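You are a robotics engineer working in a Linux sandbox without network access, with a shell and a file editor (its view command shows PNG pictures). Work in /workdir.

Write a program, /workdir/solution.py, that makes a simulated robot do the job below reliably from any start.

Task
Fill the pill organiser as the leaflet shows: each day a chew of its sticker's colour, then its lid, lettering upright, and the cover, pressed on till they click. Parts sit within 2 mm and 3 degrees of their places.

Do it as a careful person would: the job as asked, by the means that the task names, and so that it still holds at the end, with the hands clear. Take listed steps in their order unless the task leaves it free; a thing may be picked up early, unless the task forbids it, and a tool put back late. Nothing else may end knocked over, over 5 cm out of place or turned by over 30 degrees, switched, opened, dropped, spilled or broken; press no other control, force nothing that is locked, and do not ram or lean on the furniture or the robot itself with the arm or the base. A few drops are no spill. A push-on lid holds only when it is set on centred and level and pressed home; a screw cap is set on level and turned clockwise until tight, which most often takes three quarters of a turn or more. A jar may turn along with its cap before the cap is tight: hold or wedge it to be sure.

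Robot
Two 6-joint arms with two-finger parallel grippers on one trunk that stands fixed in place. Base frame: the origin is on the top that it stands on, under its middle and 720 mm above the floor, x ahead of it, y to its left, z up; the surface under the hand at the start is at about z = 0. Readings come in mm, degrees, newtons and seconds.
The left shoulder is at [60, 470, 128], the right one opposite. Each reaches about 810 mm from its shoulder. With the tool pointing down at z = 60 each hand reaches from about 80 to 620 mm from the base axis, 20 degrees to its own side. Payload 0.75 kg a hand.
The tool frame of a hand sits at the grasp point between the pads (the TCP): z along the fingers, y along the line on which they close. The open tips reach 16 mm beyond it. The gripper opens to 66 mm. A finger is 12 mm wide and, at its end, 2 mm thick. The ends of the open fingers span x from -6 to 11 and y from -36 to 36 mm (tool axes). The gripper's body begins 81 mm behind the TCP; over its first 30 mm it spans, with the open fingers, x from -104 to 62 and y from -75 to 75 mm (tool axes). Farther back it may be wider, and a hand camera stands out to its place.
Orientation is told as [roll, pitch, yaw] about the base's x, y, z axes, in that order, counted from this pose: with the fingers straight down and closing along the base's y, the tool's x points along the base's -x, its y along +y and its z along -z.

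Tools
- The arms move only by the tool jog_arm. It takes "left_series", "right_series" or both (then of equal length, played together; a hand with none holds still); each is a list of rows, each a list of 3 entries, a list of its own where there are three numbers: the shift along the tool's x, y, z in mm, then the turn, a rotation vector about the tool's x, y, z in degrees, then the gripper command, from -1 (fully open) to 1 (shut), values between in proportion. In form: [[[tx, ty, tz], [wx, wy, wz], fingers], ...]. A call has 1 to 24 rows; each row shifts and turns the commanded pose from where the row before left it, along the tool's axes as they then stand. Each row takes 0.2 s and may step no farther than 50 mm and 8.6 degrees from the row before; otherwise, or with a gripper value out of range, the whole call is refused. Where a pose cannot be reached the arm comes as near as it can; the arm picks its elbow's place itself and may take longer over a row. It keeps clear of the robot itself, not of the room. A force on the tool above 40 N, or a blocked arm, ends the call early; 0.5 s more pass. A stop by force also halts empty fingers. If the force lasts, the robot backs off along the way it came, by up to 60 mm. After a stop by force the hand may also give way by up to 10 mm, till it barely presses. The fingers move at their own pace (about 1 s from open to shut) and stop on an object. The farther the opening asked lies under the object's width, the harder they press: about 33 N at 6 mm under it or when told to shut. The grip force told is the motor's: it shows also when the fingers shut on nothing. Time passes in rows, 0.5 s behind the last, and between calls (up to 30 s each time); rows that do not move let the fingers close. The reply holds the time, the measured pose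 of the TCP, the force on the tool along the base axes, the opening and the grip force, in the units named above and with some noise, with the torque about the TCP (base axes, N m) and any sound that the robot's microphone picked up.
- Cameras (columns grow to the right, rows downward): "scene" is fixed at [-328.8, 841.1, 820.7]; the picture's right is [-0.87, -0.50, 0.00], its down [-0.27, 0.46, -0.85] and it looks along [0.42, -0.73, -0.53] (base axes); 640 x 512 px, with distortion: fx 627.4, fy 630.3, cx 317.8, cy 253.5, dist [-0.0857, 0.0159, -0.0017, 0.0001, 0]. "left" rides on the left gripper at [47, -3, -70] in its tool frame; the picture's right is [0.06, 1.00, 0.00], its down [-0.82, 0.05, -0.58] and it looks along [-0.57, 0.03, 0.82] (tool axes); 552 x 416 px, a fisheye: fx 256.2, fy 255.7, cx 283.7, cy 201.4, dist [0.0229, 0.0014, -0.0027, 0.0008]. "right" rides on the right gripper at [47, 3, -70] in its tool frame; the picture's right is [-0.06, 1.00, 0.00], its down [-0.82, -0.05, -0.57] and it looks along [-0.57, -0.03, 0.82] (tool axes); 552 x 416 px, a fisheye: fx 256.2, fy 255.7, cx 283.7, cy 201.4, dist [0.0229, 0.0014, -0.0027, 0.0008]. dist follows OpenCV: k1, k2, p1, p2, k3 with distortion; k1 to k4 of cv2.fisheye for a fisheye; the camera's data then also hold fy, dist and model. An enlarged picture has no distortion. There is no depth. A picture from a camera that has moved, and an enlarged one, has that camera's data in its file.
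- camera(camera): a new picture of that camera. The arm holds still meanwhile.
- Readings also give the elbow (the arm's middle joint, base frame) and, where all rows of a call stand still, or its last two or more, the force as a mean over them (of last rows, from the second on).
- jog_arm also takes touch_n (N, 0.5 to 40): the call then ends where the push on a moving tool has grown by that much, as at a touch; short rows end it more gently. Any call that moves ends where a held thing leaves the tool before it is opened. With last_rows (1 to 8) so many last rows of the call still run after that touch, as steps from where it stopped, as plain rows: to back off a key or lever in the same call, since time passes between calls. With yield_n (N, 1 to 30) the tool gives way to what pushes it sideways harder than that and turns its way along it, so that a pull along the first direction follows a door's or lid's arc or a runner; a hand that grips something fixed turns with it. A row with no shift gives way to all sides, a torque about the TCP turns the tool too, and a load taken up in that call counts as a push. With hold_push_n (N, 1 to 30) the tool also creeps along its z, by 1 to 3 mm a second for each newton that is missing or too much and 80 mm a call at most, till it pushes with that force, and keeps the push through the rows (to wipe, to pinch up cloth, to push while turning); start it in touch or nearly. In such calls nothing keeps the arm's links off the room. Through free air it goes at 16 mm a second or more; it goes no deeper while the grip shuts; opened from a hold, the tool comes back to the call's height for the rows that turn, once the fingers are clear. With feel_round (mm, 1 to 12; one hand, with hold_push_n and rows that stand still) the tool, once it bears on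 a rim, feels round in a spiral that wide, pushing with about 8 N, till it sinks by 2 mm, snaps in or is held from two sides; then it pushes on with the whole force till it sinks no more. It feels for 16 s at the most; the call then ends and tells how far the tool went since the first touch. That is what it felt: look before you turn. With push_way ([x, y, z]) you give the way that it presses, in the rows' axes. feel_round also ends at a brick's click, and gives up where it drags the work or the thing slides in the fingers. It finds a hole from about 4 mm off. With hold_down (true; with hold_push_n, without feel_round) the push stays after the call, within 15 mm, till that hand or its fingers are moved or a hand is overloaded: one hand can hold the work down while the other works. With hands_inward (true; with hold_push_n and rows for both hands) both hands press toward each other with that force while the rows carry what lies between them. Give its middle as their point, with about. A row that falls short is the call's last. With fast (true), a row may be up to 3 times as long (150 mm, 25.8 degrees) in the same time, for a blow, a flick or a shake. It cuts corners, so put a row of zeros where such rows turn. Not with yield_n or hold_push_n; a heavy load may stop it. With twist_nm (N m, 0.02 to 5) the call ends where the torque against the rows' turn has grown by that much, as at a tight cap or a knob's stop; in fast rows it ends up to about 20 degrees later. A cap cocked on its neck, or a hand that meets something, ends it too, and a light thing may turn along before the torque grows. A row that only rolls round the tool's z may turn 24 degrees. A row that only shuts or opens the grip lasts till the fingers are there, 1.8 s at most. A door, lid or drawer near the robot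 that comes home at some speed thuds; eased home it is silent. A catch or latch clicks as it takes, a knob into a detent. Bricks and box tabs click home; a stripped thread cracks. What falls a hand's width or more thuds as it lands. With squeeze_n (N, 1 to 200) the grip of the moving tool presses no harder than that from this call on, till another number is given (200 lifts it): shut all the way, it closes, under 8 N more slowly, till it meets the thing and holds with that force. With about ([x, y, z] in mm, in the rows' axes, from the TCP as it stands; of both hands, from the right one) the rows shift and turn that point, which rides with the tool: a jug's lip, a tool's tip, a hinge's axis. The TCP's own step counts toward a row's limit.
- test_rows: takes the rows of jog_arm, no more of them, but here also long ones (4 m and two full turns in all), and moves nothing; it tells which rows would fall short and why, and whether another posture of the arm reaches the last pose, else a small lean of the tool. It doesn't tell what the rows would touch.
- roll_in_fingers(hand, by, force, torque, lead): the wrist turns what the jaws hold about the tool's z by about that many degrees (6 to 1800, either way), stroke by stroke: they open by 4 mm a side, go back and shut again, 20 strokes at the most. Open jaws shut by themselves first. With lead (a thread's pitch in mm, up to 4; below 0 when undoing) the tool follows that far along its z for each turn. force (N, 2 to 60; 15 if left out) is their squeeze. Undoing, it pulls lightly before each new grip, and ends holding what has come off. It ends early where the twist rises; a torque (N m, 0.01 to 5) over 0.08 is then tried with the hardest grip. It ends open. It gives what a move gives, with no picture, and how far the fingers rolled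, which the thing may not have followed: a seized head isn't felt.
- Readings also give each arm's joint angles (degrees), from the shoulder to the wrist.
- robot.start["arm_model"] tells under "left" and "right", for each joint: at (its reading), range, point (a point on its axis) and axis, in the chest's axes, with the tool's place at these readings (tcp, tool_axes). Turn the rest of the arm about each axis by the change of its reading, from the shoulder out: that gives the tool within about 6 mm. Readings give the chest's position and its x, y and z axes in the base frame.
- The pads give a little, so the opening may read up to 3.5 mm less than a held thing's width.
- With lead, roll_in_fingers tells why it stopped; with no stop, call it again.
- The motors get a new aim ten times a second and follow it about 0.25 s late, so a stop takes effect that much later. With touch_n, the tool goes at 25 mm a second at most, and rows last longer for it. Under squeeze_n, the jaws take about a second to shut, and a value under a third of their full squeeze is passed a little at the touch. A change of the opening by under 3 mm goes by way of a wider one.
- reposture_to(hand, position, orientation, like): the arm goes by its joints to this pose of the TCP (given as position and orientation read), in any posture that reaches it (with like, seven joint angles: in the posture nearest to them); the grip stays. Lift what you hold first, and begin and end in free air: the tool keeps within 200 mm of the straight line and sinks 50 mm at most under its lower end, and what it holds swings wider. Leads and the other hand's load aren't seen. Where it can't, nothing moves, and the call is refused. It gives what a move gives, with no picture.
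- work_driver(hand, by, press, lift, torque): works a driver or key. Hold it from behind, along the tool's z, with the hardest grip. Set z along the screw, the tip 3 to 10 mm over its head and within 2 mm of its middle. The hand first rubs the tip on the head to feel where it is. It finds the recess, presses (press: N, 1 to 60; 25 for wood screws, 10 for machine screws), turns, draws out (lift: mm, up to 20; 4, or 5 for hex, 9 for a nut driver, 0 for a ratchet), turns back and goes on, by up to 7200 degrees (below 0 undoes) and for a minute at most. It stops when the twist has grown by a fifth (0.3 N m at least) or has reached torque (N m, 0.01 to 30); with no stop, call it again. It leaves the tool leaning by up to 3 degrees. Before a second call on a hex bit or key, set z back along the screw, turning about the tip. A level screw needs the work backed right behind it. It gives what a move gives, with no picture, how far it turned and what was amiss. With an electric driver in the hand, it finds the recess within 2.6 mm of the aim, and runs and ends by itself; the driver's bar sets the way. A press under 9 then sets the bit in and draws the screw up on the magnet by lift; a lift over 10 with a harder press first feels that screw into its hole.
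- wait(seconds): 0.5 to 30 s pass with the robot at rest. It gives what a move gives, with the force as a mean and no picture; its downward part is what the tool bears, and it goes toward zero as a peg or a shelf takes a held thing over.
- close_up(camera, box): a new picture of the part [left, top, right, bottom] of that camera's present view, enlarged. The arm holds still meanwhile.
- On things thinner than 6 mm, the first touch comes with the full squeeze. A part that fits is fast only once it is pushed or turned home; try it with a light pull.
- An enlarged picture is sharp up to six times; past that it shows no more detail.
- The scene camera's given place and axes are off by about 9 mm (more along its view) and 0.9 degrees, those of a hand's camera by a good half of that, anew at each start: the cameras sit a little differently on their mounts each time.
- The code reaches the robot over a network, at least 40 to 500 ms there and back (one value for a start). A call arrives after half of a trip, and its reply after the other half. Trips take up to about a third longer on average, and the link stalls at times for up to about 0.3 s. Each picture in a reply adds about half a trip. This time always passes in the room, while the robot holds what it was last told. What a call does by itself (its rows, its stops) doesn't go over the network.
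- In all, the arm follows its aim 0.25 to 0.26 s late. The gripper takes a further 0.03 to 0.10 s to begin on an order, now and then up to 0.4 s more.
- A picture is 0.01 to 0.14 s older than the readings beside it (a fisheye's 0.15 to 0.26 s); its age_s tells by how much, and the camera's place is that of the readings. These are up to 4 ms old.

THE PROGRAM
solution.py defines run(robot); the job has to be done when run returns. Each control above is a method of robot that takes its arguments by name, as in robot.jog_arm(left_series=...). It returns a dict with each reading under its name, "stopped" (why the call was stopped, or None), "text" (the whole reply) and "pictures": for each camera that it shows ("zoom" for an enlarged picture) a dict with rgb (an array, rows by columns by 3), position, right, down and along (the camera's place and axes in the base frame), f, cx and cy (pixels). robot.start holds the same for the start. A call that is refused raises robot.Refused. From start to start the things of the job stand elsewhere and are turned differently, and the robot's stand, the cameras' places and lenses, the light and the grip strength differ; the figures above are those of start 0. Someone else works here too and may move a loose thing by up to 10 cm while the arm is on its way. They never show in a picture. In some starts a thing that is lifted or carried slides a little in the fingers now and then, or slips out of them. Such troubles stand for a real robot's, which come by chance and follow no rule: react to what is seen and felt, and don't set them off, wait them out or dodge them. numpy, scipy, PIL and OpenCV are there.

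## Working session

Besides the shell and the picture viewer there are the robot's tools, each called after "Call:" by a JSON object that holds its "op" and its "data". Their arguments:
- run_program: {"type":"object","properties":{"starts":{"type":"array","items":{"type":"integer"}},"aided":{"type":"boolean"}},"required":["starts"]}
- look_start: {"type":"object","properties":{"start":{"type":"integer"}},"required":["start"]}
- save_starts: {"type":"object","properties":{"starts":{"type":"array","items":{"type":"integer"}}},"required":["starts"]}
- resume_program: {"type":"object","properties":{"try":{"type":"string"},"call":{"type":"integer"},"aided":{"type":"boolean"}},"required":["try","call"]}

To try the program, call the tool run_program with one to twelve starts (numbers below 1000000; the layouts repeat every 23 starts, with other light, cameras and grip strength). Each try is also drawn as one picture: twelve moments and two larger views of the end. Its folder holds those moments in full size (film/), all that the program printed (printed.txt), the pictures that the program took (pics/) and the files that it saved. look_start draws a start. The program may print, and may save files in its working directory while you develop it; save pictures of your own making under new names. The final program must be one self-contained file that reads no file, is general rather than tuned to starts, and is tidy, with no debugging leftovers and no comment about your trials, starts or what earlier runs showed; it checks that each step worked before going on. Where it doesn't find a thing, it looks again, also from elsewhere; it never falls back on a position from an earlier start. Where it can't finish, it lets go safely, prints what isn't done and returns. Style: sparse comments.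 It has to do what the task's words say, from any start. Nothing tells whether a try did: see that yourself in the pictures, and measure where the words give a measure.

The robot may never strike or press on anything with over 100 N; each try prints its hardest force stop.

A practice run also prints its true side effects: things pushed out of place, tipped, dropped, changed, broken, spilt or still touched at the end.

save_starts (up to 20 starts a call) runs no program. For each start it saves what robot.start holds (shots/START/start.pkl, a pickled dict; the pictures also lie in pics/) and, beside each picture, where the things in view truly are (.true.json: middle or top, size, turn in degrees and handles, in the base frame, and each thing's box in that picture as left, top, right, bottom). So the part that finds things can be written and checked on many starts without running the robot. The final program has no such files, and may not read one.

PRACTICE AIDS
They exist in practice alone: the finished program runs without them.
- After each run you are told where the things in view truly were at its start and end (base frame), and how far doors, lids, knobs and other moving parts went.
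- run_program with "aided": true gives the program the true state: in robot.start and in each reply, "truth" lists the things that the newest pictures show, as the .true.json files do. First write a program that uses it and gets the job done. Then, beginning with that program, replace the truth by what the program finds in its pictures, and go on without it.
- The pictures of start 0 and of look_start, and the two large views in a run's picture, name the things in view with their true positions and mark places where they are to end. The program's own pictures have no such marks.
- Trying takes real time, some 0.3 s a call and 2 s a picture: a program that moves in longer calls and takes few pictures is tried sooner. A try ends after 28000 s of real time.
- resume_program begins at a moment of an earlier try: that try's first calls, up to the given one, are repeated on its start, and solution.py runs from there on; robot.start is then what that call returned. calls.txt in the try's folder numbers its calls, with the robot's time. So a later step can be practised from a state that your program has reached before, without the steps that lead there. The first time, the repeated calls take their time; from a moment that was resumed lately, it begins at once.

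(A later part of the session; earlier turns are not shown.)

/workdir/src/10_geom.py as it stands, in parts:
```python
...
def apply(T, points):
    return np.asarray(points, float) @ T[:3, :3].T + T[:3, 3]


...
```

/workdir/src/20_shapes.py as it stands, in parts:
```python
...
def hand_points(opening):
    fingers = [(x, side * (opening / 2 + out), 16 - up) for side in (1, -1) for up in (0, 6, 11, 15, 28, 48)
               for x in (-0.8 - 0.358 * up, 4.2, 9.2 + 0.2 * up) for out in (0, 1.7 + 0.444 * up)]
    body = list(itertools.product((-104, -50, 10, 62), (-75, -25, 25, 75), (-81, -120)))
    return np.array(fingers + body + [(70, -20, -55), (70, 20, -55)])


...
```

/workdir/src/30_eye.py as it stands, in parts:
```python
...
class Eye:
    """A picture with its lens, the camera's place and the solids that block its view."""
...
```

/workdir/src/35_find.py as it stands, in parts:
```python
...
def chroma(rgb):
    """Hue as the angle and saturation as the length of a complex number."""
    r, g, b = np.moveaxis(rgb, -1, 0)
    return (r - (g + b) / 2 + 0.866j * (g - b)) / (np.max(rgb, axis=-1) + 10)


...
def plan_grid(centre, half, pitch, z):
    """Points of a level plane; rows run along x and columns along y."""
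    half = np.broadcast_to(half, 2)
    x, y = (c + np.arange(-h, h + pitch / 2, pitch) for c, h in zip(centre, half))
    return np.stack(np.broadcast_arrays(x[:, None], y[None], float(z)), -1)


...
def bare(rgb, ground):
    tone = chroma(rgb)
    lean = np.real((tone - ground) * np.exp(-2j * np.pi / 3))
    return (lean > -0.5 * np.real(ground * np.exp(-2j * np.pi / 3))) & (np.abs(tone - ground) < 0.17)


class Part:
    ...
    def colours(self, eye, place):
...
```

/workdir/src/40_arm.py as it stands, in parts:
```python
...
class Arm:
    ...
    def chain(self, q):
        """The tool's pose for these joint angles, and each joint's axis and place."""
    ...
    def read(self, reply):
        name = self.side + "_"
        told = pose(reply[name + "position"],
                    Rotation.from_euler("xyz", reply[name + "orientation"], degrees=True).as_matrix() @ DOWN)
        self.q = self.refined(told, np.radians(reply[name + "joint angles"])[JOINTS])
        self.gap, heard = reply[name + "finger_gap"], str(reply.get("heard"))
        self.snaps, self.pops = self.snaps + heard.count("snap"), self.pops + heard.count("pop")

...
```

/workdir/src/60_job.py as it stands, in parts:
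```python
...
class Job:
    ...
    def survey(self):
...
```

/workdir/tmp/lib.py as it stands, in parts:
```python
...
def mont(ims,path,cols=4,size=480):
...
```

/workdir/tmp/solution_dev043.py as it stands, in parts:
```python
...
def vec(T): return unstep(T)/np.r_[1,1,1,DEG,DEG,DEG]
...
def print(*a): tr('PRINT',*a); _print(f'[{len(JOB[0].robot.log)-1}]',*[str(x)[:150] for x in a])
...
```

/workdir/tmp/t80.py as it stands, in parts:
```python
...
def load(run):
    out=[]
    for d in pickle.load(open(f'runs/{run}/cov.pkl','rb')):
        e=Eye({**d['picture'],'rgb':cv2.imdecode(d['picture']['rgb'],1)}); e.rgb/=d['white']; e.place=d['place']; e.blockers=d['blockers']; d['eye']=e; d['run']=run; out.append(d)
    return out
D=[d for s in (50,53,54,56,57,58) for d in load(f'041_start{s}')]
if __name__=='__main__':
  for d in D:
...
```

View /workdir/tmp/a.png

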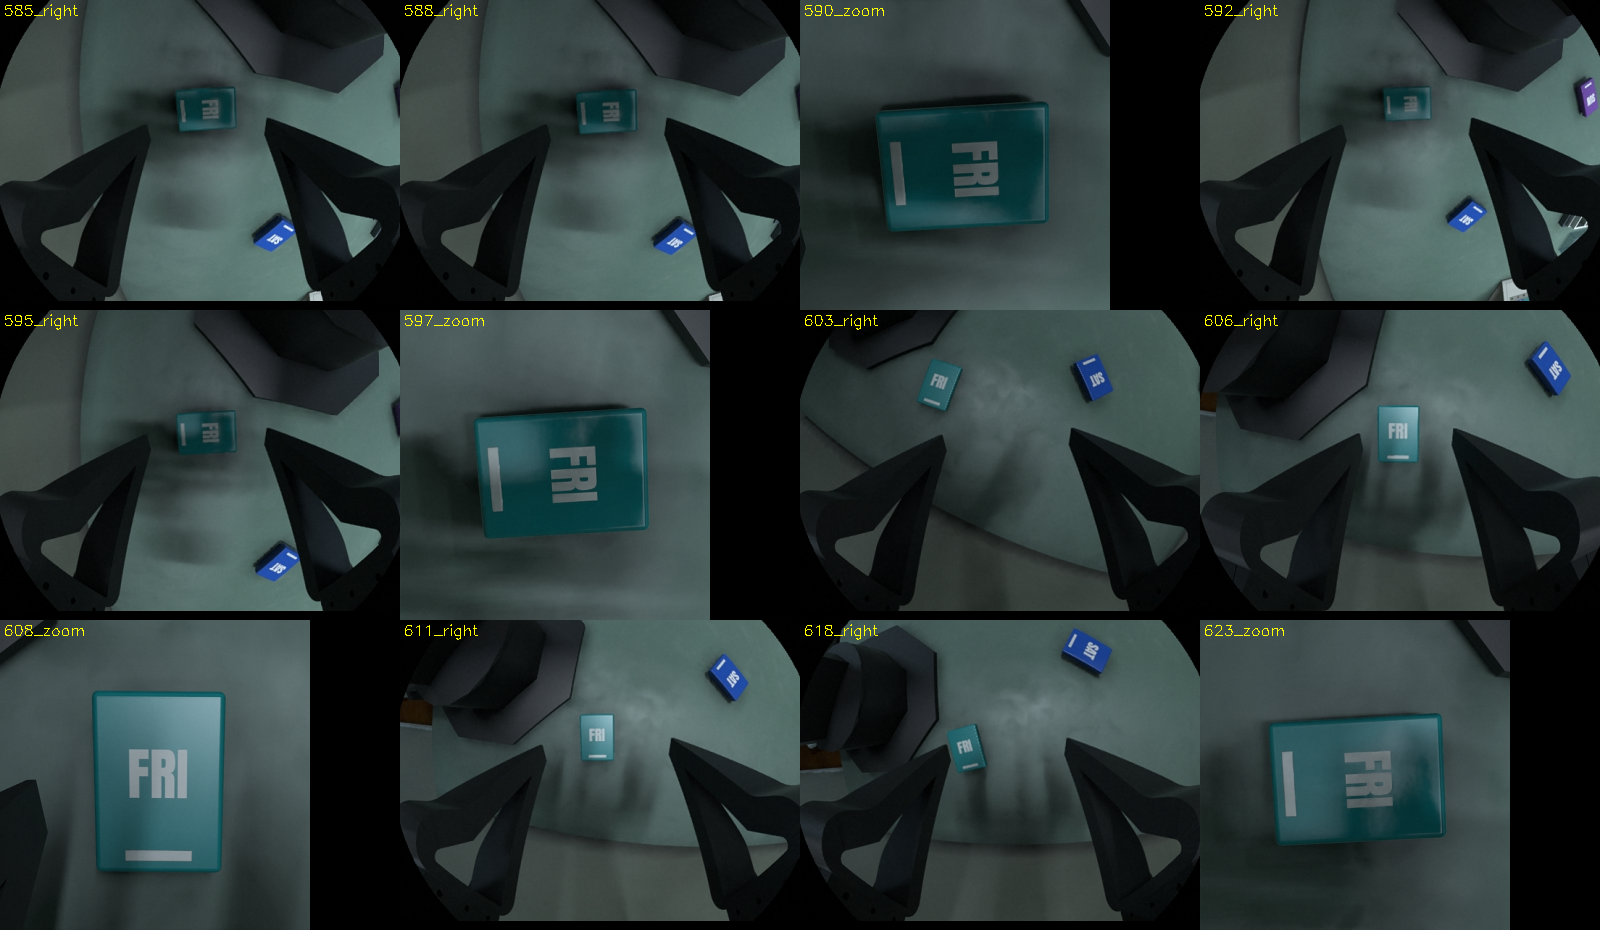

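Call:
{"op": "run_program", "data": {"starts": [85,82]}}

```text
start 85: the program ran to its end; ended at 1134 s after 662 calls; force stops 5, the hardest at 40 N; side effects: none; picture: runs/047_start85/film.png
truly, at the start (base frame, mm): calcium chew middle [313.0, 199.0, 7.0], turned 11.0 degrees; iron chew middle [448.0, 203.0, 7.0], turned -137.0 degrees; calcium chew middle [142.0, -15.0, 7.0], turned 142.0 degrees; zinc chew middle [191.0, -94.0, 7.0], turned -161.0 degrees; iron chew middle [409.0, 195.0, 7.0], turned -164.0 degrees; calcium chew middle [401.0, 297.0, 7.0], turned 150.0 degrees; zinc chew middle [250.0, 215.0, 7.0], turned 93.0 degrees; monday lid middle [527.0, -459.0, 8.0], turned -126.0 degrees; tuesday lid middle [211.0, -146.0, 8.0], turned 105.0 degrees; wednesday lid middle [372.0, -352.0, 8.0], turned 72.0 degrees; thursday lid middle [249.0, -376.0, 8.0], turned -48.0 degrees; friday lid middle [197.0, -549.0, 8.0], turned 10.0 degrees; saturday lid middle [335.0, -447.0, 8.0], turned -120.0 degrees; sunday lid middle [135.0, -298.0, 8.0], turned -51.0 degrees; organiser cover middle [423.0, -24.0, 13.0], turned 92.0 degrees; pill organiser middle [318.0, -90.0, 20.0], turned -90.0 degrees
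truly, at the end (base frame, mm): zinc chew middle [328.0, -198.0, 16.0], turned -90.0 degrees; monday lid middle [330.0, 18.0, 37.0], turned -90.0 degrees; tuesday lid middle [330.0, -18.0, 37.0], turned -90.0 degrees; wednesday lid middle [330.0, -54.0, 37.0], turned -90.0 degrees; thursday lid middle [330.0, -90.0, 37.0], turned -90.0 degrees; friday lid middle [330.0, -126.0, 37.0], turned -90.0 degrees; saturday lid middle [330.0, -162.0, 37.0], turned -90.0 degrees; sunday lid middle [330.0, -198.0, 37.0], turned -90.0 degrees; organiser cover middle [330.0, -90.0, 35.0], turned 90.0 degrees; lane divider middle [377.0, 407.0, 30.0], turned -90.0 degrees; lane divider middle [377.0, 371.0, 30.0], turned -90.0 degrees; divider holder middle [377.0, 425.0, 10.0], turned -90.0 degrees; ticket holder middle [230.0, 392.0, 8.0], turned -90.0 degrees; price ticket middle [230.0, 304.0, 29.0], turned -90.0 degrees; pill organiser middle [318.0, -90.0, 20.0], turned -90.0 degrees
[482] Trying again: the Friday lid lies the other way round
[492] Trying again: the Friday lid lies the other way round
[496] Trying again: the right arm was stopped: stopped in row 17 (right hand): the arm was blocked (hand on something outside); the commanded pose is now the measured one
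[504] Trying again: the right arm was stopped: stopped in row 3 (right hand): the force on the tool passed its limit at 40 N (the readings are from after the stop); the c
[508] Trying again: the right arm was stopped: stopped in row 3 (right hand): the force on the tool passed its limit at 40 N (the readings are from after the stop); the c
[511] Trying again: the right arm was stopped: stopped in row 3 (right hand): the force on the tool passed its limit at 40 N (the readings are from after the stop); the c
[514] Trying again: the right arm was stopped: stopped in row 3 (right hand): the force on the tool passed its limit at 40 N (the readings are from after the stop); the c
[517] Trying again: the right arm was stopped: stopped in row 6 (right hand): the force on the tool passed its limit at 40 N (the readings are from after the stop); the c
[662] The organiser is filled and closed.
i0:0.6/0.1 c0:0.8/0.2 i1:0.3/0.2 c1:0.4/0.4 i2:1.2/0.3 i2:0.7/0.4 c2:0.8/0.5 i3:1.2/0.1 i3:0.5/0.3 c3:0.3/0.5 i4:0.3/0.1 c4:0.6/0.2 i5:0.7/0.0 c5:0.3/0.2 i6:1.0/0.1 c6:0.9/0.4 left 0 calls 663 clock 1133.4 real 1281 MB 424

start 82: the program ran to its end; ended at 1017 s after 528 calls; force stops 0; side effects: none; picture: runs/047_start82/film.png
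truly, at the start (base frame, mm): calcium chew middle [423.0, 374.0, 7.0], turned -25.0 degrees; iron chew middle [234.0, 93.0, 7.0], turned 67.0 degrees; calcium chew middle [403.0, 211.0, 7.0], turned 148.0 degrees; zinc chew middle [192.0, 108.0, 7.0], turned -95.0 degrees; iron chew middle [451.0, 160.0, 7.0], turned -119.0 degrees; calcium chew middle [167.0, 144.0, 7.0], turned 105.0 degrees; zinc chew middle [168.0, 211.0, 7.0], turned -11.0 degrees; monday lid middle [302.0, -441.0, 8.0], turned -108.0 degrees; tuesday lid middle [271.0, -228.0, 8.0], turned -156.0 degrees; wednesday lid middle [182.0, -103.0, 8.0], turned -158.0 degrees; thursday lid middle [217.0, -21.0, 8.0], turned 114.0 degrees; friday lid middle [220.0, -343.0, 8.0], turned -122.0 degrees; saturday lid middle [467.0, -414.0, 8.0], turned -115.0 degrees; sunday lid middle [378.0, -367.0, 8.0], turned -119.0 degrees; organiser cover middle [448.0, -71.0, 13.0], turned -104.0 degrees; pill organiser middle [318.0, -40.0, 20.0], turned -90.0 degrees
truly, at the end (base frame, mm): calcium chew middle [331.0, -112.0, 16.0], turned -90.0 degrees; zinc chew middle [331.0, -146.0, 16.0], turned -90.0 degrees; monday lid middle [331.0, 69.0, 37.0], turned -90.0 degrees; tuesday lid middle [331.0, 33.0, 37.0], turned -90.0 degrees; wednesday lid middle [331.0, -3.0, 37.0], turned -90.0 degrees; thursday lid middle [331.0, -39.0, 37.0], turned -90.0 degrees; friday lid middle [331.0, -75.0, 37.0], turned -90.0 degrees; saturday lid middle [331.0, -111.0, 37.0], turned -90.0 degrees; sunday lid middle [331.0, -147.0, 37.0], turned -90.0 degrees; organiser cover middle [331.0, -39.0, 35.0], turned -90.0 degrees; price ticket middle [230.0, 442.0, 29.0], turned -90.0 degrees; lane divider middle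 [377.0, 421.0, 30.0], turned -90.0 degrees; lane divider middle [377.0, 457.0, 30.0], turned -90.0 degrees; price ticket middle [230.0, 354.0, 29.0], turned -90.0 degrees; lane divider middle [377.0, 493.0, 30.0], turned -90.0 degrees; ticket holder middle [230.0, 442.0, 8.0], turned -90.0 degrees
[528] The organiser is filled and closed.
i0:0.7/0.2 c0:0.6/0.2 i1:0.8/0.2 c1:1.1/0.2 i2:1.1/0.4 c2:1.2/0.5 i3:0.2/0.2 c3:0.1/0.4 i4:1.5/0.3 i4:0.7/0.6 c4:0.4/0.7 i5:0.1/0.9 c5:0.5/0.3 i6:0.3/0.2 c6:0.5/0.2 left 0 calls 529 clock 1016.4 real 1109 MB 433
```

```bash
cd /workdir && grep -n "^\[4[6-9][0-9]\]\|^\[5[0-3][0-9]\]" runs/047_start85/trace.txt | cut -c1-190 | sed -n '8,90p'; grep -l "SEEN.*truth" runs/*/trace.txt | tr '\n' ' '
```

```text
379:[469]   EVENT snap stopped in row 3 (right hand): it sank and bears again, or is held from two sides; the commanded pose is now the measured one
380:[469]   SNAP True Thursday lid [ 0.2 -0.2  0.4  0.3  0.2  0.1]
381:[469] DONE lid 3
382:[470]   fingers 61.0 gap 60.8 moved [ 0.1 -0.  -0.1 -0.   0.   0. ] elbow 86
383:[473]   org True 0.89 261 [-0.2 -0.  -0.1 -0.  -0.4 -0. ]
384:[473]   measure Thursday lid 0.98 154 [ 0.5 -0.   0.3 -0.1 -0.  -0.1]
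385:[473] SEEN Thursday lid 3 [ 0.5 -0.   0.   0.   0.  -0.1] 
386:[473] PLAN Friday lid right (np.False_, 15) [ 203.5 -548.7   11.3] -> [ 331.5 -123.8   29.   -89.4]
387:[477]   MOVED Friday lid True [ 204.1 -549.1 -168.2]
388:[477] PLAN Friday lid right (np.False_, 15) [ 204.1 -549.1 -168.2] -> [ 331.5 -123.8   29.   -89.4]
389:[482]   measure Friday lid 0.72 123 [ 0.1 -0.7  0.2  0.3  0.1 -1.1]
390:[482] PRINT Trying again: the Friday lid lies the other way round
391:[484] PLAN Friday lid right (np.False_, 22) [ 203.1 -548.4   11.2] -> [ 331.5 -123.8   29.   -89.4]
392:[487]   MOVED Friday lid True [ 203.9 -548.7 -168.7]
393:[487] PLAN Friday lid right (np.False_, 22) [ 203.9 -548.7 -168.7] -> [ 331.5 -123.8   29.   -89.4]
394:[492]   measure Friday lid 0.61 118 [-0.  -0.5  0.2  0.4  0.8 -0.3]
395:[492] PRINT Trying again: the Friday lid lies the other way round
396:[494] PLAN Friday lid right (np.True_, 22) [ 203.5 -548.6   11. ] -> [180. -20.   0.  45.]
397:[496]   EVENT None stopped in row 17 (right hand): the arm was blocked (hand on something outside); the commanded pose is now the measured one
398:[496] PRINT Trying again: the right arm was stopped: stopped in row 17 (right hand): the arm was blocked (hand on something outside); the commanded pose is now the measured one
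399:[498] PLAN Friday lid right (np.True_, 22) [ 203.5 -548.6   11. ] -> [180. -20.   0.  45.]
400:[503]   measure Friday lid 0.76 156 [-0.1  0.4  0.   0.6  0.  -0.1]
401:[504]   EVENT None stopped in row 3 (right hand): the force on the tool passed its limit at 40 N (the readings are from after the stop); the commande
402:[504] PRINT Trying again: the right arm was stopped: stopped in row 3 (right hand): the force on the tool passed its limit at 40 N (the readings are from after the stop); the commanded p
403:[506] PLAN Friday lid right (np.False_, 30) [ 202.7 -548.1   11.2] -> [180. -20.   0.   0.]
404:[508]   EVENT None stopped in row 3 (right hand): the force on the tool passed its limit at 40 N (the readings are from after the stop); the commande
405:[508] PRINT Trying again: the right arm was stopped: stopped in row 3 (right hand): the force on the tool passed its limit at 40 N (the readings are from after the stop); the commanded p
406:[509] PLAN Friday lid right (np.False_, 30) [ 202.7 -548.1   11.2] -> [180. -20.   0.   0.]
407:[511]   EVENT None stopped in row 3 (right hand): the force on the tool passed its limit at 40 N (the readings are from after the stop); the commande
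408:[511] PRINT Trying again: the right arm was stopped: stopped in row 3 (right hand): the force on the tool passed its limit at 40 N (the readings are from after the stop); the commanded p
409:[512] PLAN Friday lid right (np.False_, 30) [ 202.7 -548.1   11.2] -> [180. -20.   0.   0.]
410:[514]   EVENT None stopped in row 3 (right hand): the force on the tool passed its limit at 40 N (the readings are from after the stop); the commande
411:[514] PRINT Trying again: the right arm was stopped: stopped in row 3 (right hand): the force on the tool passed its limit at 40 N (the readings are from after the stop); the commanded p
412:[515] PLAN Friday lid right (np.False_, 30) [ 202.7 -548.1   11.2] -> [180. -20.   0.   0.]
413:[517]   EVENT None stopped in row 6 (right hand): the force on the tool passed its limit at 40 N (the readings are from after the stop); the commande
414:[517] PRINT Trying again: the right arm was stopped: stopped in row 6 (right hand): the force on the tool passed its limit at 40 N (the readings are from after the stop); the commanded p
415:[519] PLAN Friday lid right (np.False_, 30) [ 202.7 -548.1   11.2] -> [180. -20.   0.   0.]
416:[524]   measure Friday lid 0.84 171 [ 0.   0.1 -0.3  0.4 -0.1 -0.4]
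417:[526]   measure Friday lid 0.89 180 [-0.   0.4  1.5 -0.2 -0.1  0. ]
418:[529]   settle 1.38
419:[534]   settle 0.44
420:[535]   fingers 0.0 gap 47.2 moved [ 0.3  0.1  0.2 -0.   0.1 -0.1] elbow 139
421:[535]   grip Friday lid 47.2 [ 0.1  0.   0.3  0.  -0.2  0. ]
422:[538]   settle 0.37
runs/021_start0/trace.txt runs/021_start12/trace.txt runs/031_start12/trace.txt runs/031_start3/trace.txt runs/031_start6/trace.txt runs/031_start7/trace.txt runs/036_start44/trace.txt runs/036_start50/trace.txt runs/036_start52/trace.txt runs/036_start53/trace.txt runs/036_start54/trace.txt runs/036_start56/trace.txt runs/041_start50/trace.txt runs/041_start53/trace.txt runs/041_start54/trace.txt runs/041_start56/trace.txt runs/041_start57/trace.txt runs/041_start58/trace.txt runs/042_start50/trace.txt runs/042_start53/trace.txt runs/042_start54/trace.txt 
```

```bash
cd /workdir && cat tmp/lib.py | head -30; cat > tmp/t90.py <<'E'
exec(open('/workdir/tmp/lib.py').read())
L=pickle.load(open('runs/047_start85/log.pkl','rb'))
class R: start={**L[0][2],'pictures':{c:{**p,'rgb':cv2.imdecode(p['rgb'],1)} for c,p in L[0][2]['pictures'].items()}}
a=Arm(R,'right')
np.set_printoptions(precision=0,suppress=True,linewidth=200)
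for i in range(470,524):
    n,k,r=L[i]
    if n!='jog_arm': continue
    a.read(r); T,ax,pts=a.chain(a.q)
    body=apply(T,hand_points(66))
    print(i,len(k['right_series']),'q',np.degrees(a.q),'tcp',T[:3,3],'elb',pts[2],'wr',pts[3],pts[4],'miny',body[body[:,1].argmin()],'F',r['right_contact_force'],str(r['stopped'])[32:80])
E
python3 tmp/t90.py
```

```text
import glob,pickle,json,time,os
exec(compile("\n".join(open(f).read() for f in sorted(glob.glob('/workdir/src/*.py'))),'lib','exec'))
exec(compile(open('/workdir/tmp/dev.py').read(),'dev','exec'))
class Fake:
    def __init__(s,start): s.start=start
def shot(n): return pickle.load(open(f'/workdir/shots/{n}/start.pkl','rb'))
def mont(ims,path,cols=4,size=480):
    out=[]
    for a in ims:
        k=size/max(a.shape[:2]); a=cv2.resize(np.clip(a,0,255).astype(np.uint8),None,fx=k,fy=k,interpolation=cv2.INTER_AREA)
        if a.ndim==2: a=np.dstack([a]*3)
        out.append(a)
    h=max(a.shape[0] for a in out); w=max(a.shape[1] for a in out)
    out=[np.pad(a,((0,h-a.shape[0]),(0,w-a.shape[1]),(0,0))) for a in out]
    cols=min(cols,len(out))
    while len(out)%cols: out.append(out[0]*0)
    cv2.imwrite(path,np.vstack([np.hstack(out[i:i+cols]) for i in range(0,len(out),cols)])[...,::-1])Traceback (most recent call last):
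  File "/workdir/tmp/t90.py", line 3, in <module>
    class R: start={**L[0][2],'pictures':{c:{**p,'rgb':cv2.imdecode(p['rgb'],1)} for c,p in L[0][2]['pictures'].items()}}
  File "/workdir/tmp/t90.py", line 3, in R
    class R: start={**L[0][2],'pictures':{c:{**p,'rgb':cv2.imdecode(p['rgb'],1)} for c,p in L[0][2]['pictures'].items()}}
                                                       ~~~~~~~~~~~~^^^^^^^^^^^^
cv2.error: OpenCV(4.12.0) /io/opencv/modules/imgcodecs/src/loadsave.cpp:1268: error: (-215:Assertion failed) buf.checkVector(1, CV_8U) > 0 in function 'imdecode_'
```

```bash
cd /workdir && cat tmp/dev.py | head -50; sed -i "s/class R: start=.*/class R: start=L[0][2]/" tmp/t90.py; python3 tmp/t90.py
```

```text
import pickle,time,traceback
np.set_printoptions(precision=1,suppress=True,linewidth=200)
def draw(eye,fits,text='',z=1):
    im=eye.rgb*min(3,200/max(np.percentile(eye.rgb,98),1))
    im=np.ascontiguousarray(cv2.resize(im.clip(0,255).astype(np.uint8),None,fx=z,fy=z,interpolation=cv2.INTER_CUBIC))
    for f in fits:
        if not f.count: continue
        at=(eye.project(apply(f.pose,f.edges[:,:3]))+.5)*z-.5
        for p,a in zip(at,f.agree): cv2.circle(im,(int(p[0]*16),int(p[1]*16)),14,(0,255,0) if a else (255,0,0),-1,cv2.LINE_AA,4)
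    cv2.putText(im,text,(4,16),0,.5,(255,255,0),1,cv2.LINE_AA)
    return im
def vec(T): return unstep(T)/np.r_[1,1,1,DEG,DEG,DEG]
class Rec:
    def __init__(s,robot):
        s.r=robot; s.start=robot.start; s.log=[('start',{},robot.start)]; s.Refused=robot.Refused; s.hook=None
    def __getattr__(s,n):
        def f(**k):
            t=time.time()
            r=getattr(s.r,n)(**k); r['_dt']=time.time()-t; s.log.append((n,k,{**r,'pictures':{c:{**p,'rgb':cv2.imencode('.png',p['rgb'])[1]} for c,p in (r.get('pictures') or {}).items()}}))
            if s.hook: s.hook(n,k,r)
            return r
        return f
    def save(s): pickle.dump(s.log,open('log.pkl','wb'))
470 2 q [ 53.  27.  86.   1.  68. 143.] tcp [333. -98.  53.] elb [ 173. -319.  370.] wr [ 283. -172.  292.] [338. -98. 253.] miny [ 260. -202.  136.] F [-1.0, -1.4, -0.8] 
471 9 q [ 53.  25.  84.   1.  73. 143.] tcp [332. -99.  77.] elb [ 169. -324.  374.] wr [ 282. -172.  309.] [338. -97. 276.] miny [ 410. -202.  157.] F [0.2, 0.9, -6.3] 
472 5 q [ 53.  25.  83.   1.  73. 143.] tcp [332. -99.  82.] elb [ 168. -326.  376.] wr [ 281. -173.  313.] [338. -97. 282.] miny [ 259. -202.  167.] F [0.5, 0.8, -5.8] 
475 24 q [-20. -20. 141.  -5.  73. -28.] tcp [ 207. -540.   83.] elb [  15. -454.  430.] wr [ 177. -512.  328.] [ 257. -541.  276.] miny [ 192. -626.  211.] F [6.8, -3.1, -0.6] 
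476 1 q [-19. -19. 141.  -6.  74. -27.] tcp [ 204. -542.   81.] elb [  20. -456.  431.] wr [ 180. -512.  325.] [ 261. -540.  272.] miny [ 181. -626.  173.] F [-4.5, 0.7, -1.3] 
479 5 q [-19. -21. 141.  -7.  74. -28.] tcp [ 205. -543.   88.] elb [  10. -453.  429.] wr [ 175. -509.  330.] [ 257. -537.  280.] miny [ 182. -626.  180.] F [2.8, 0.5, -2.7] 
483 9 q [-19. -24. 136.  -6.  82. -29.] tcp [ 206. -543.  121.] elb [  -6. -447.  426.] wr [ 170. -507.  351.] [ 258. -537.  314.] miny [ 183. -626.  213.] F [0.0, -0.5, -6.0] 
486 5 q [-16. -14. 138.  -9.  78. -23.] tcp [ 208. -544.   84.] elb [  47. -466.  434.] wr [ 207. -512.  323.] [ 287. -535.  267.] miny [ 197. -624.  180.] F [-0.1, 0.2, 3.9] 
489 4 q [-16. -15. 138.  -9.  78. -24.] tcp [ 208. -545.   87.] elb [  39. -464.  433.] wr [ 201. -511.  326.] [ 282. -535.  272.] miny [ 195. -625.  184.] F [6.2, -1.6, 0.8] 
493 9 q [-16. -19. 134.  -9.  86. -25.] tcp [ 207. -543.  121.] elb [  20. -458.  431.] wr [ 194. -509.  347.] [ 281. -534.  306.] miny [ 194. -624.  217.] F [0.4, -0.2, -5.7] 
496 22 q [-34.  -4. 126.  14.  78.  14.] tcp [ 280. -558.   90.] elb [  93. -492.  431.] wr [ 235. -587.  326.] [ 305. -634.  274.] miny [ 294. -722.  152.] F [-5.8, 4.1, -1.0] the arm was blocked (hand on something outside);
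497 9 q [-33.  -7. 121.  14.  85.  16.] tcp [ 282. -560.  125.] elb [  81. -483.  433.] wr [ 233. -584.  350.] [ 309. -634.  308.] miny [ 297. -723.  187.] F [0.8, -0.4, -5.9] 
500 7 q [-44. -17. 139.  14.  77.  24.] tcp [ 211. -547.   89.] elb [  39. -449.  432.] wr [ 162. -566.  326.] [ 223. -624.  273.] miny [ 176. -706.  155.] F [11.3, 6.1, 6.1] 
504 6 q [-43. -17. 139.  14.  76.  25.] tcp [ 211. -547.   86.] elb [  39. -450.  433.] wr [ 162. -565.  324.] [ 223. -623.  270.] miny [ 174. -705.  154.] F [1.4, -0.6, -0.4] he force on the tool passed its limit at 40 N (t
505 9 q [-43. -21. 135.  14.  85.  28.] tcp [ 210. -546.  124.] elb [  21. -433.  429.] wr [ 155. -559.  349.] [ 222. -621.  308.] miny [ 172. -703.  192.] F [1.2, -0.5, -6.6] 
508 22 q [-41. -19. 133.  14.  84.  31.] tcp [ 221. -547.  123.] elb [  31. -444.  431.] wr [ 168. -564.  348.] [ 236. -624.  307.] miny [ 182. -704.  191.] F [4.6, -2.0, -1.0] he force on the tool passed its limit at 40 N (t
511 22 q [-39. -16. 131.  15.  85.  37.] tcp [ 235. -545.  124.] elb [  41. -454.  433.] wr [ 182. -569.  348.] [ 252. -626.  306.] miny [ 186. -699.  192.] F [7.0, -3.7, 1.6] he force on the tool passed its limit at 40 N (t
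514 21 q [-36. -11. 127.  16.  85.  46.] tcp [ 256. -544.  123.] elb [  60. -469.  434.] wr [ 205. -576.  346.] [ 277. -629.  303.] miny [ 197. -695.  192.] F [6.0, -2.3, -0.1] he force on the tool passed its limit at 40 N (t
517 22 q [-32.  -5. 123.  13.  85.  40.] tcp [ 273. -548.  112.] elb [  88. -487.  432.] wr [ 239. -579.  338.] [ 314. -626.  291.] miny [ 246. -706.  183.] F [-0.3, 0.1, -0.5] he force on the tool passed its limit at 40 N (t
518 7 q [-32.  -6. 122.  13.  88.  41.] tcp [ 271. -547.  125.] elb [  82. -483.  433.] wr [ 235. -578.  347.] [ 312. -626.  304.] miny [ 244. -705.  195.] F [0.1, -0.7, -6.1] 
521 20 q [-14.  -8. 134. -10.  82. -20.] tcp [ 212. -544.   84.] elb [  75. -473.  434.] wr [ 232. -512.  316.] [ 311. -531.  257.] miny [ 212. -622.  184.] F [7.9, -2.1, -2.2] 
```

```bash
cd /workdir && grep -h "SEEN.*chew.*truth" runs/0[34]*/trace.txt | cut -c1-150 | head -70
```

```text
[332] SEEN green chew 3 [-0.6  0.2  0.   0.   0.  -0.2] truth [-1. -0. 16.] yaw 0 tilt 0
[458] SEEN pink chew 2 [-0.2 -0.8  0.   0.   0.  -0.1] truth [-0. -0. 16.] yaw 0 tilt 0
[260] SEEN green chew 3 [-0.7  0.5  0.   0.   0.  -0.1] truth [-1.  0. 16.] yaw 0 tilt 0
[528] SEEN pink chew 2 [0.5 0.4 0.  0.  0.  0.9] truth [-0.  1. 16.] yaw 0 tilt 0
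[216] SEEN green chew 3 [ 0.9 -0.1  0.   0.   0.  -0.4] truth [ 1. -1. 16.] yaw 0 tilt 0
[385] SEEN pink chew 2 [-1.   0.   0.   0.   0.  -0.3] truth [-1. -0. 16.] yaw 0 tilt 0
[195] SEEN green chew 3 [0.3 0.3 0.  0.  0.  0.3] truth [-0.  1. 16.] yaw 0 tilt 0
[323] SEEN pink chew 2 [-0.3  0.2  0.   0.   0.  -0.3] truth [-1. -0. 16.] yaw 0 tilt 0
```

```bash
cd /workdir && cat > tmp/t91.py <<'E'
# plan views of the survey: where is the table seen bare?
exec(open('/workdir/tmp/lib.py').read())
import sys
class Done(BaseException): pass
class Replay:
    Refused=KeyError
    def __init__(s,log,n): s.L=log[:n]; s.start=log[0][2]; s.log=[log[0]]
    def __getattr__(s,n):
        def f(**k):
            if len(s.log)>=len(s.L) or s.L[len(s.log)][0]!=n: raise Done
            s.log.append(s.L[len(s.log)]); r=s.log[-1][2]; return {**r,'pictures':{c:{**p,'rgb':cv2.imdecode(p['rgb'],1)} for c,p in r['pictures'].items()}}
        return f
for run_ in sys.argv[1:]:
    R=Replay(pickle.load(open(f'runs/{run_}/log.pkl','rb')),200); job=Job(R)
    try: job.survey()
    except Done: print(run_,'diverged'); continue
    out=[]
    for eye,g in job.table.views:
        out.append((eye.rgb.astype(np.float16),eye.place,eye.blockers,g,eye.arm.side,eye.focal,eye.centre,eye.dist,eye.model))
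    pickle.dump((job.organiser,out),open(f'tmp/sv_{run_}.pkl','wb'))
    print(run_,vec(job.organiser),len(out))
E
ls runs | grep "^04[357]" | xargs -P 3 -n 4 python3 tmp/t91.py 2>&1 | tail -30
```

```text
043_start59 [316.4 -44.5   0.    0.    0.   -0.5] 13
Traceback (most recent call last):
  File "/workdir/tmp/t91.py", line 14, in <module>
    R=Replay(pickle.load(open(f'runs/{run_}/log.pkl','rb')),200); job=Job(R)
                         ~~~~^^^^^^^^^^^^^^^^^^^^^^^^^^^^^
FileNotFoundError: [Errno 2] No such file or directory: 'runs/043_start60/log.pkl'
043_start67 [266.  -38.    0.    0.    0.    0.1] 13
043_start68 [272.9 -40.9   0.    0.    0.   -0.3] 13
043_start69 [322.9 -87.4   0.    0.    0.    0.3] 13
043_start70 [313.6 -91.7   0.    0.    0.   -0.4] 13
043_start63 [319.2 -89.5   0.    0.    0.    0. ] 13
043_start64 [ 269.8 -134.5    0.     0.     0.     1.1] 13
043_start65 [319.3 -90.9   0.    0.    0.    0. ] 13
043_start66 [316.  -92.6   0.    0.    0.   -0.2] 13
045_start71 [319.4 -38.8   0.    0.    0.    0.5] 13
045_start72 [317.5 -92.1   0.    0.    0.   -0.2] 13
045_start73 [324.3 -89.2   0.    0.    0.    0.3] 13
045_start74 [ 319.8 -142.     0.     0.     0.    -0.5] 13
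045_start79 [269.1 -43.1   0.    0.    0.   -0.2] 13
045_start84 [317.6 -42.2   0.    0.    0.   -0.4] 13
047_start82 [316.3 -44.5   0.    0.    0.   -0.5] 13
047_start85 [318.5 -87.6   0.    0.    0.    0.7] 13
045_start75 [320.4 -86.5   0.    0.    0.    0.8] 26
045_start76 [ 316.6 -190.7    0.     0.     0.    -0.1] 13
045_start77 [316.9 -41.1   0.    0.    0.   -0.3] 13
045_start78 [317.7 -91.7   0.    0.    0.    0.1] 13
```

```bash
cd /workdir && cat > tmp/t92.py <<'E'
exec(open('/workdir/tmp/lib.py').read())
def load(f):
    O,vs=pickle.load(open(f,'rb')); out=[]
    for rgb,place,bl,g,side,fo,ce,di,mo in vs:
        e=Eye.__new__(Eye); e.rgb=rgb.astype(np.float32); e.place,e.blockers,e.focal,e.centre,e.dist,e.model=place,bl,fo,ce,di,mo; e.size=np.array(e.rgb.shape[1::-1]); out.append((e,g))
    return O,out
if __name__=='__main__':
  ims=[]
  for f in sorted(glob.glob('tmp/sv_*.pkl')):
    O,views=load(f)
    grid=plan_grid((300,0),(300,1000),5,0); S=np.zeros(grid.shape[:2]); B=S.copy(); C=np.zeros(grid.shape); W=S.copy()
    for e,g in views:
        rgb,seen=e.colours(grid); w=seen*(e.place[2,3]/np.linalg.norm(grid-e.place[:3,3],axis=2))**4
        B+=w*bare(rgb,g); W+=w; C+=rgb*w[...,None]
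    im=(C/(W[...,None]+1e-6)*1.6); m=np.dstack([B/(W+1e-6)*255,B/(W+1e-6)*255,np.where(W>0,B/(W+1e-6)*255,120)])
    im=np.ascontiguousarray(np.hstack([im,m]).clip(0,255).astype(np.uint8))
    cv2.putText(im,f[7:-4]+f' {O[1,3]:.0f}',(150,12),0,.4,(255,0,0),1); ims.append(im)
  mont(ims,'tmp/a.png',2,802)
E
python3 tmp/t92.py
```

```text
(no output)
```

View /workdir/tmp/a.png

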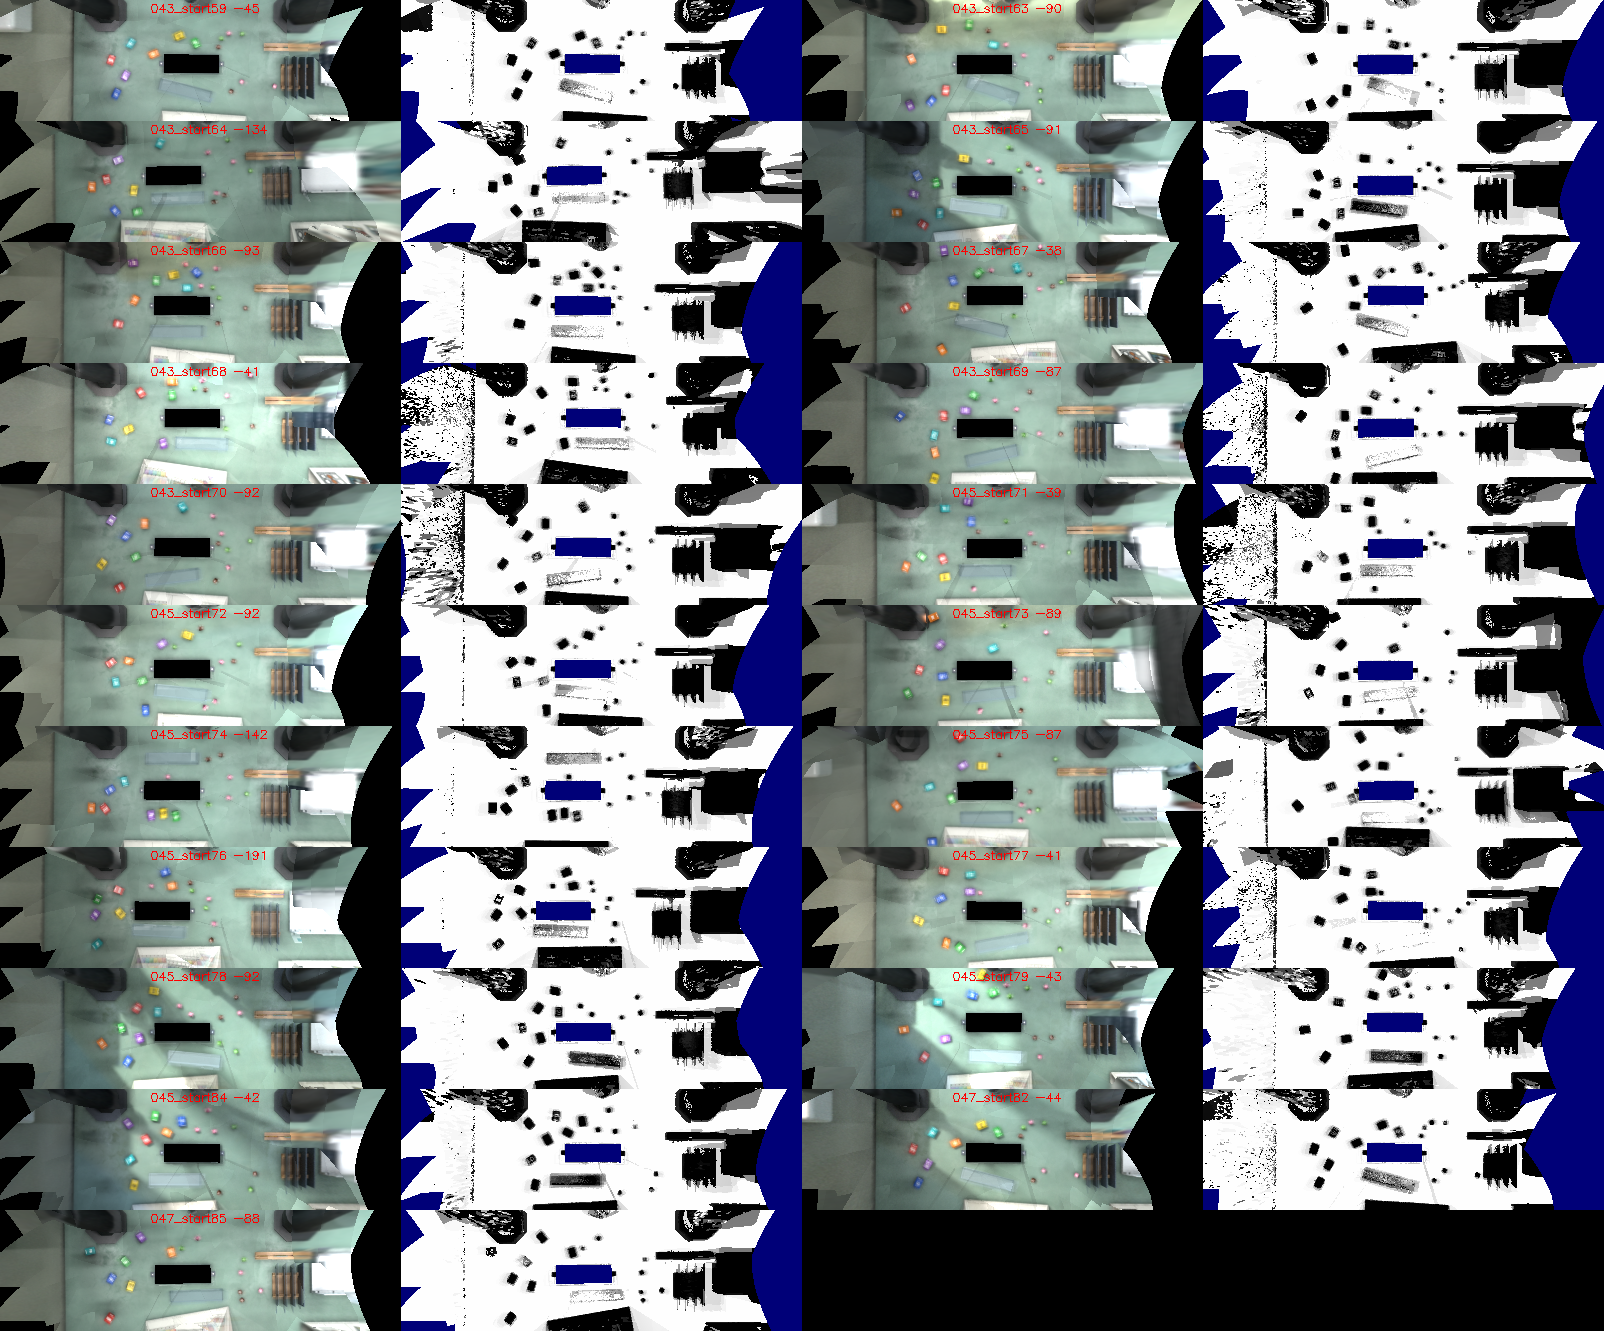

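```bash
cd /workdir && cat > tmp/t93.py <<'E'
__name__='x'
exec(open('/workdir/tmp/t92.py').read())
def prof(eyes,side):
    grid=plan_grid((330,side*720),(170,220),4,0)[:,::side]
    total,weight=0,0
    for eye in eyes:
        rgb,seen=eye.colours(grid); tone=chroma(rgb)
        near=seen[:,6:]*seen[:,:-6]*(eye.place[2,3]/np.linalg.norm(grid[:,3:-3]-eye.place[:3,3],axis=2))**4
        total=total+near*(tone[:,6:]-tone[:,:-6]); weight=weight+near
    st=total/(weight+1e-3)
    return grid[0,3:-3,1],np.abs(np.median(st.real,0)+1j*np.median(st.imag,0))
for f in sorted(glob.glob('tmp/sv_*.pkl')):
    O,views=load(f); s=f'{f[7:-4]} {O[1,3]:6.0f}'
    for side in (-1,1):
        y,p=prof([e for e,_ in views],side); k=p.argmax(); rest=p[np.abs(y-y[k])>40]; inner=p[(y-y[k])*side<-40]
        c=(y*p.clip(p[k]/2)-y*p[k]/2)[np.abs(y-y[k])<30].sum()/(p.clip(p[k]/2)-p[k]/2)[np.abs(y-y[k])<30].sum()
        s+=f' | y {y[k]:5.0f} {c:5.0f} rel {y[k]-O[1,3]:5.0f} step {p[k]:.3f} rest {rest.max():.3f} inner {inner.max() if len(inner) else 0:.3f}'
    print(s)
E
python3 tmp/t93.py
```

```text
043_start59    -45 | y  -632  -635 rel  -587 step 0.110 rest 0.008 inner 0.008 | y   576   569 rel   621 step 0.083 rest 0.063 inner 0.063
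043_start63    -90 | y  -680  -680 rel  -590 step 0.103 rest 0.006 inner 0.006 | y   524   524 rel   614 step 0.091 rest 0.009 inner 0.000
043_start64   -134 | y  -724  -726 rel  -590 step 0.117 rest 0.007 inner 0.007 | y   512   512 rel   646 step 0.032 rest 0.012 inner 0.000
043_start65    -91 | y  -684  -683 rel  -593 step 0.098 rest 0.010 inner 0.010 | y   524   520 rel   615 step 0.123 rest 0.013 inner 0.000
043_start66    -93 | y  -684  -683 rel  -591 step 0.116 rest 0.006 inner 0.006 | y   520   519 rel   613 step 0.087 rest 0.012 inner 0.000
043_start67    -38 | y  -624  -629 rel  -586 step 0.114 rest 0.008 inner 0.008 | y   512   512 rel   550 step 0.037 rest 0.033 inner 0.000
043_start68    -41 | y  -628  -632 rel  -587 step 0.097 rest 0.007 inner 0.007 | y   556   560 rel   597 step 0.050 rest 0.024 inner 0.007
043_start69    -87 | y  -680  -677 rel  -593 step 0.107 rest 0.005 inner 0.005 | y   528   526 rel   615 step 0.097 rest 0.013 inner 0.000
043_start70    -92 | y  -676  -681 rel  -584 step 0.101 rest 0.005 inner 0.005 | y   516   517 rel   608 step 0.098 rest 0.014 inner 0.000
045_start71    -39 | y  -632  -629 rel  -593 step 0.108 rest 0.009 inner 0.009 | y   512   518 rel   551 step 0.081 rest 0.072 inner 0.000
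045_start72    -92 | y  -680  -682 rel  -588 step 0.109 rest 0.006 inner 0.006 | y   520   519 rel   612 step 0.111 rest 0.018 inner 0.000
045_start73    -89 | y  -680  -679 rel  -591 step 0.107 rest 0.005 inner 0.005 | y   524   526 rel   613 step 0.098 rest 0.017 inner 0.000
045_start74   -142 | y  -732  -733 rel  -590 step 0.128 rest 0.007 inner 0.007 | y   548   546 rel   690 step 0.021 rest 0.003 inner 0.000
045_start75    -87 | y  -672  -676 rel  -585 step 0.096 rest 0.007 inner 0.007 | y   552   550 rel   639 step 0.075 rest 0.005 inner 0.000
045_start76   -191 | y  -784  -781 rel  -593 step 0.098 rest 0.008 inner 0.008 | y   512   514 rel   703 step 0.005 rest 0.001 inner 0.000
045_start77    -41 | y  -632  -631 rel  -591 step 0.121 rest 0.006 inner 0.006 | y   516   525 rel   557 step 0.080 rest 0.040 inner 0.000
045_start78    -92 | y  -688  -685 rel  -596 step 0.104 rest 0.012 inner 0.012 | y   520   522 rel   612 step 0.076 rest 0.023 inner 0.000
045_start79    -43 | y  -636  -635 rel  -593 step 0.100 rest 0.011 inner 0.010 | y   664   664 rel   707 step 0.084 rest 0.021 inner 0.021
045_start84    -42 | y  -636  -634 rel  -594 step 0.091 rest 0.008 inner 0.006 | y   512   521 rel   554 step 0.086 rest 0.079 inner 0.000
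047_start82    -44 | y  -636  -633 rel  -592 step 0.090 rest 0.010 inner 0.010 | y   572   566 rel   616 step 0.123 rest 0.056 inner 0.056
047_start85    -88 | y  -680  -678 rel  -592 step 0.097 rest 0.006 inner 0.006 | y   528   535 rel   616 step 0.083 rest 0.013 inner 0.000
```

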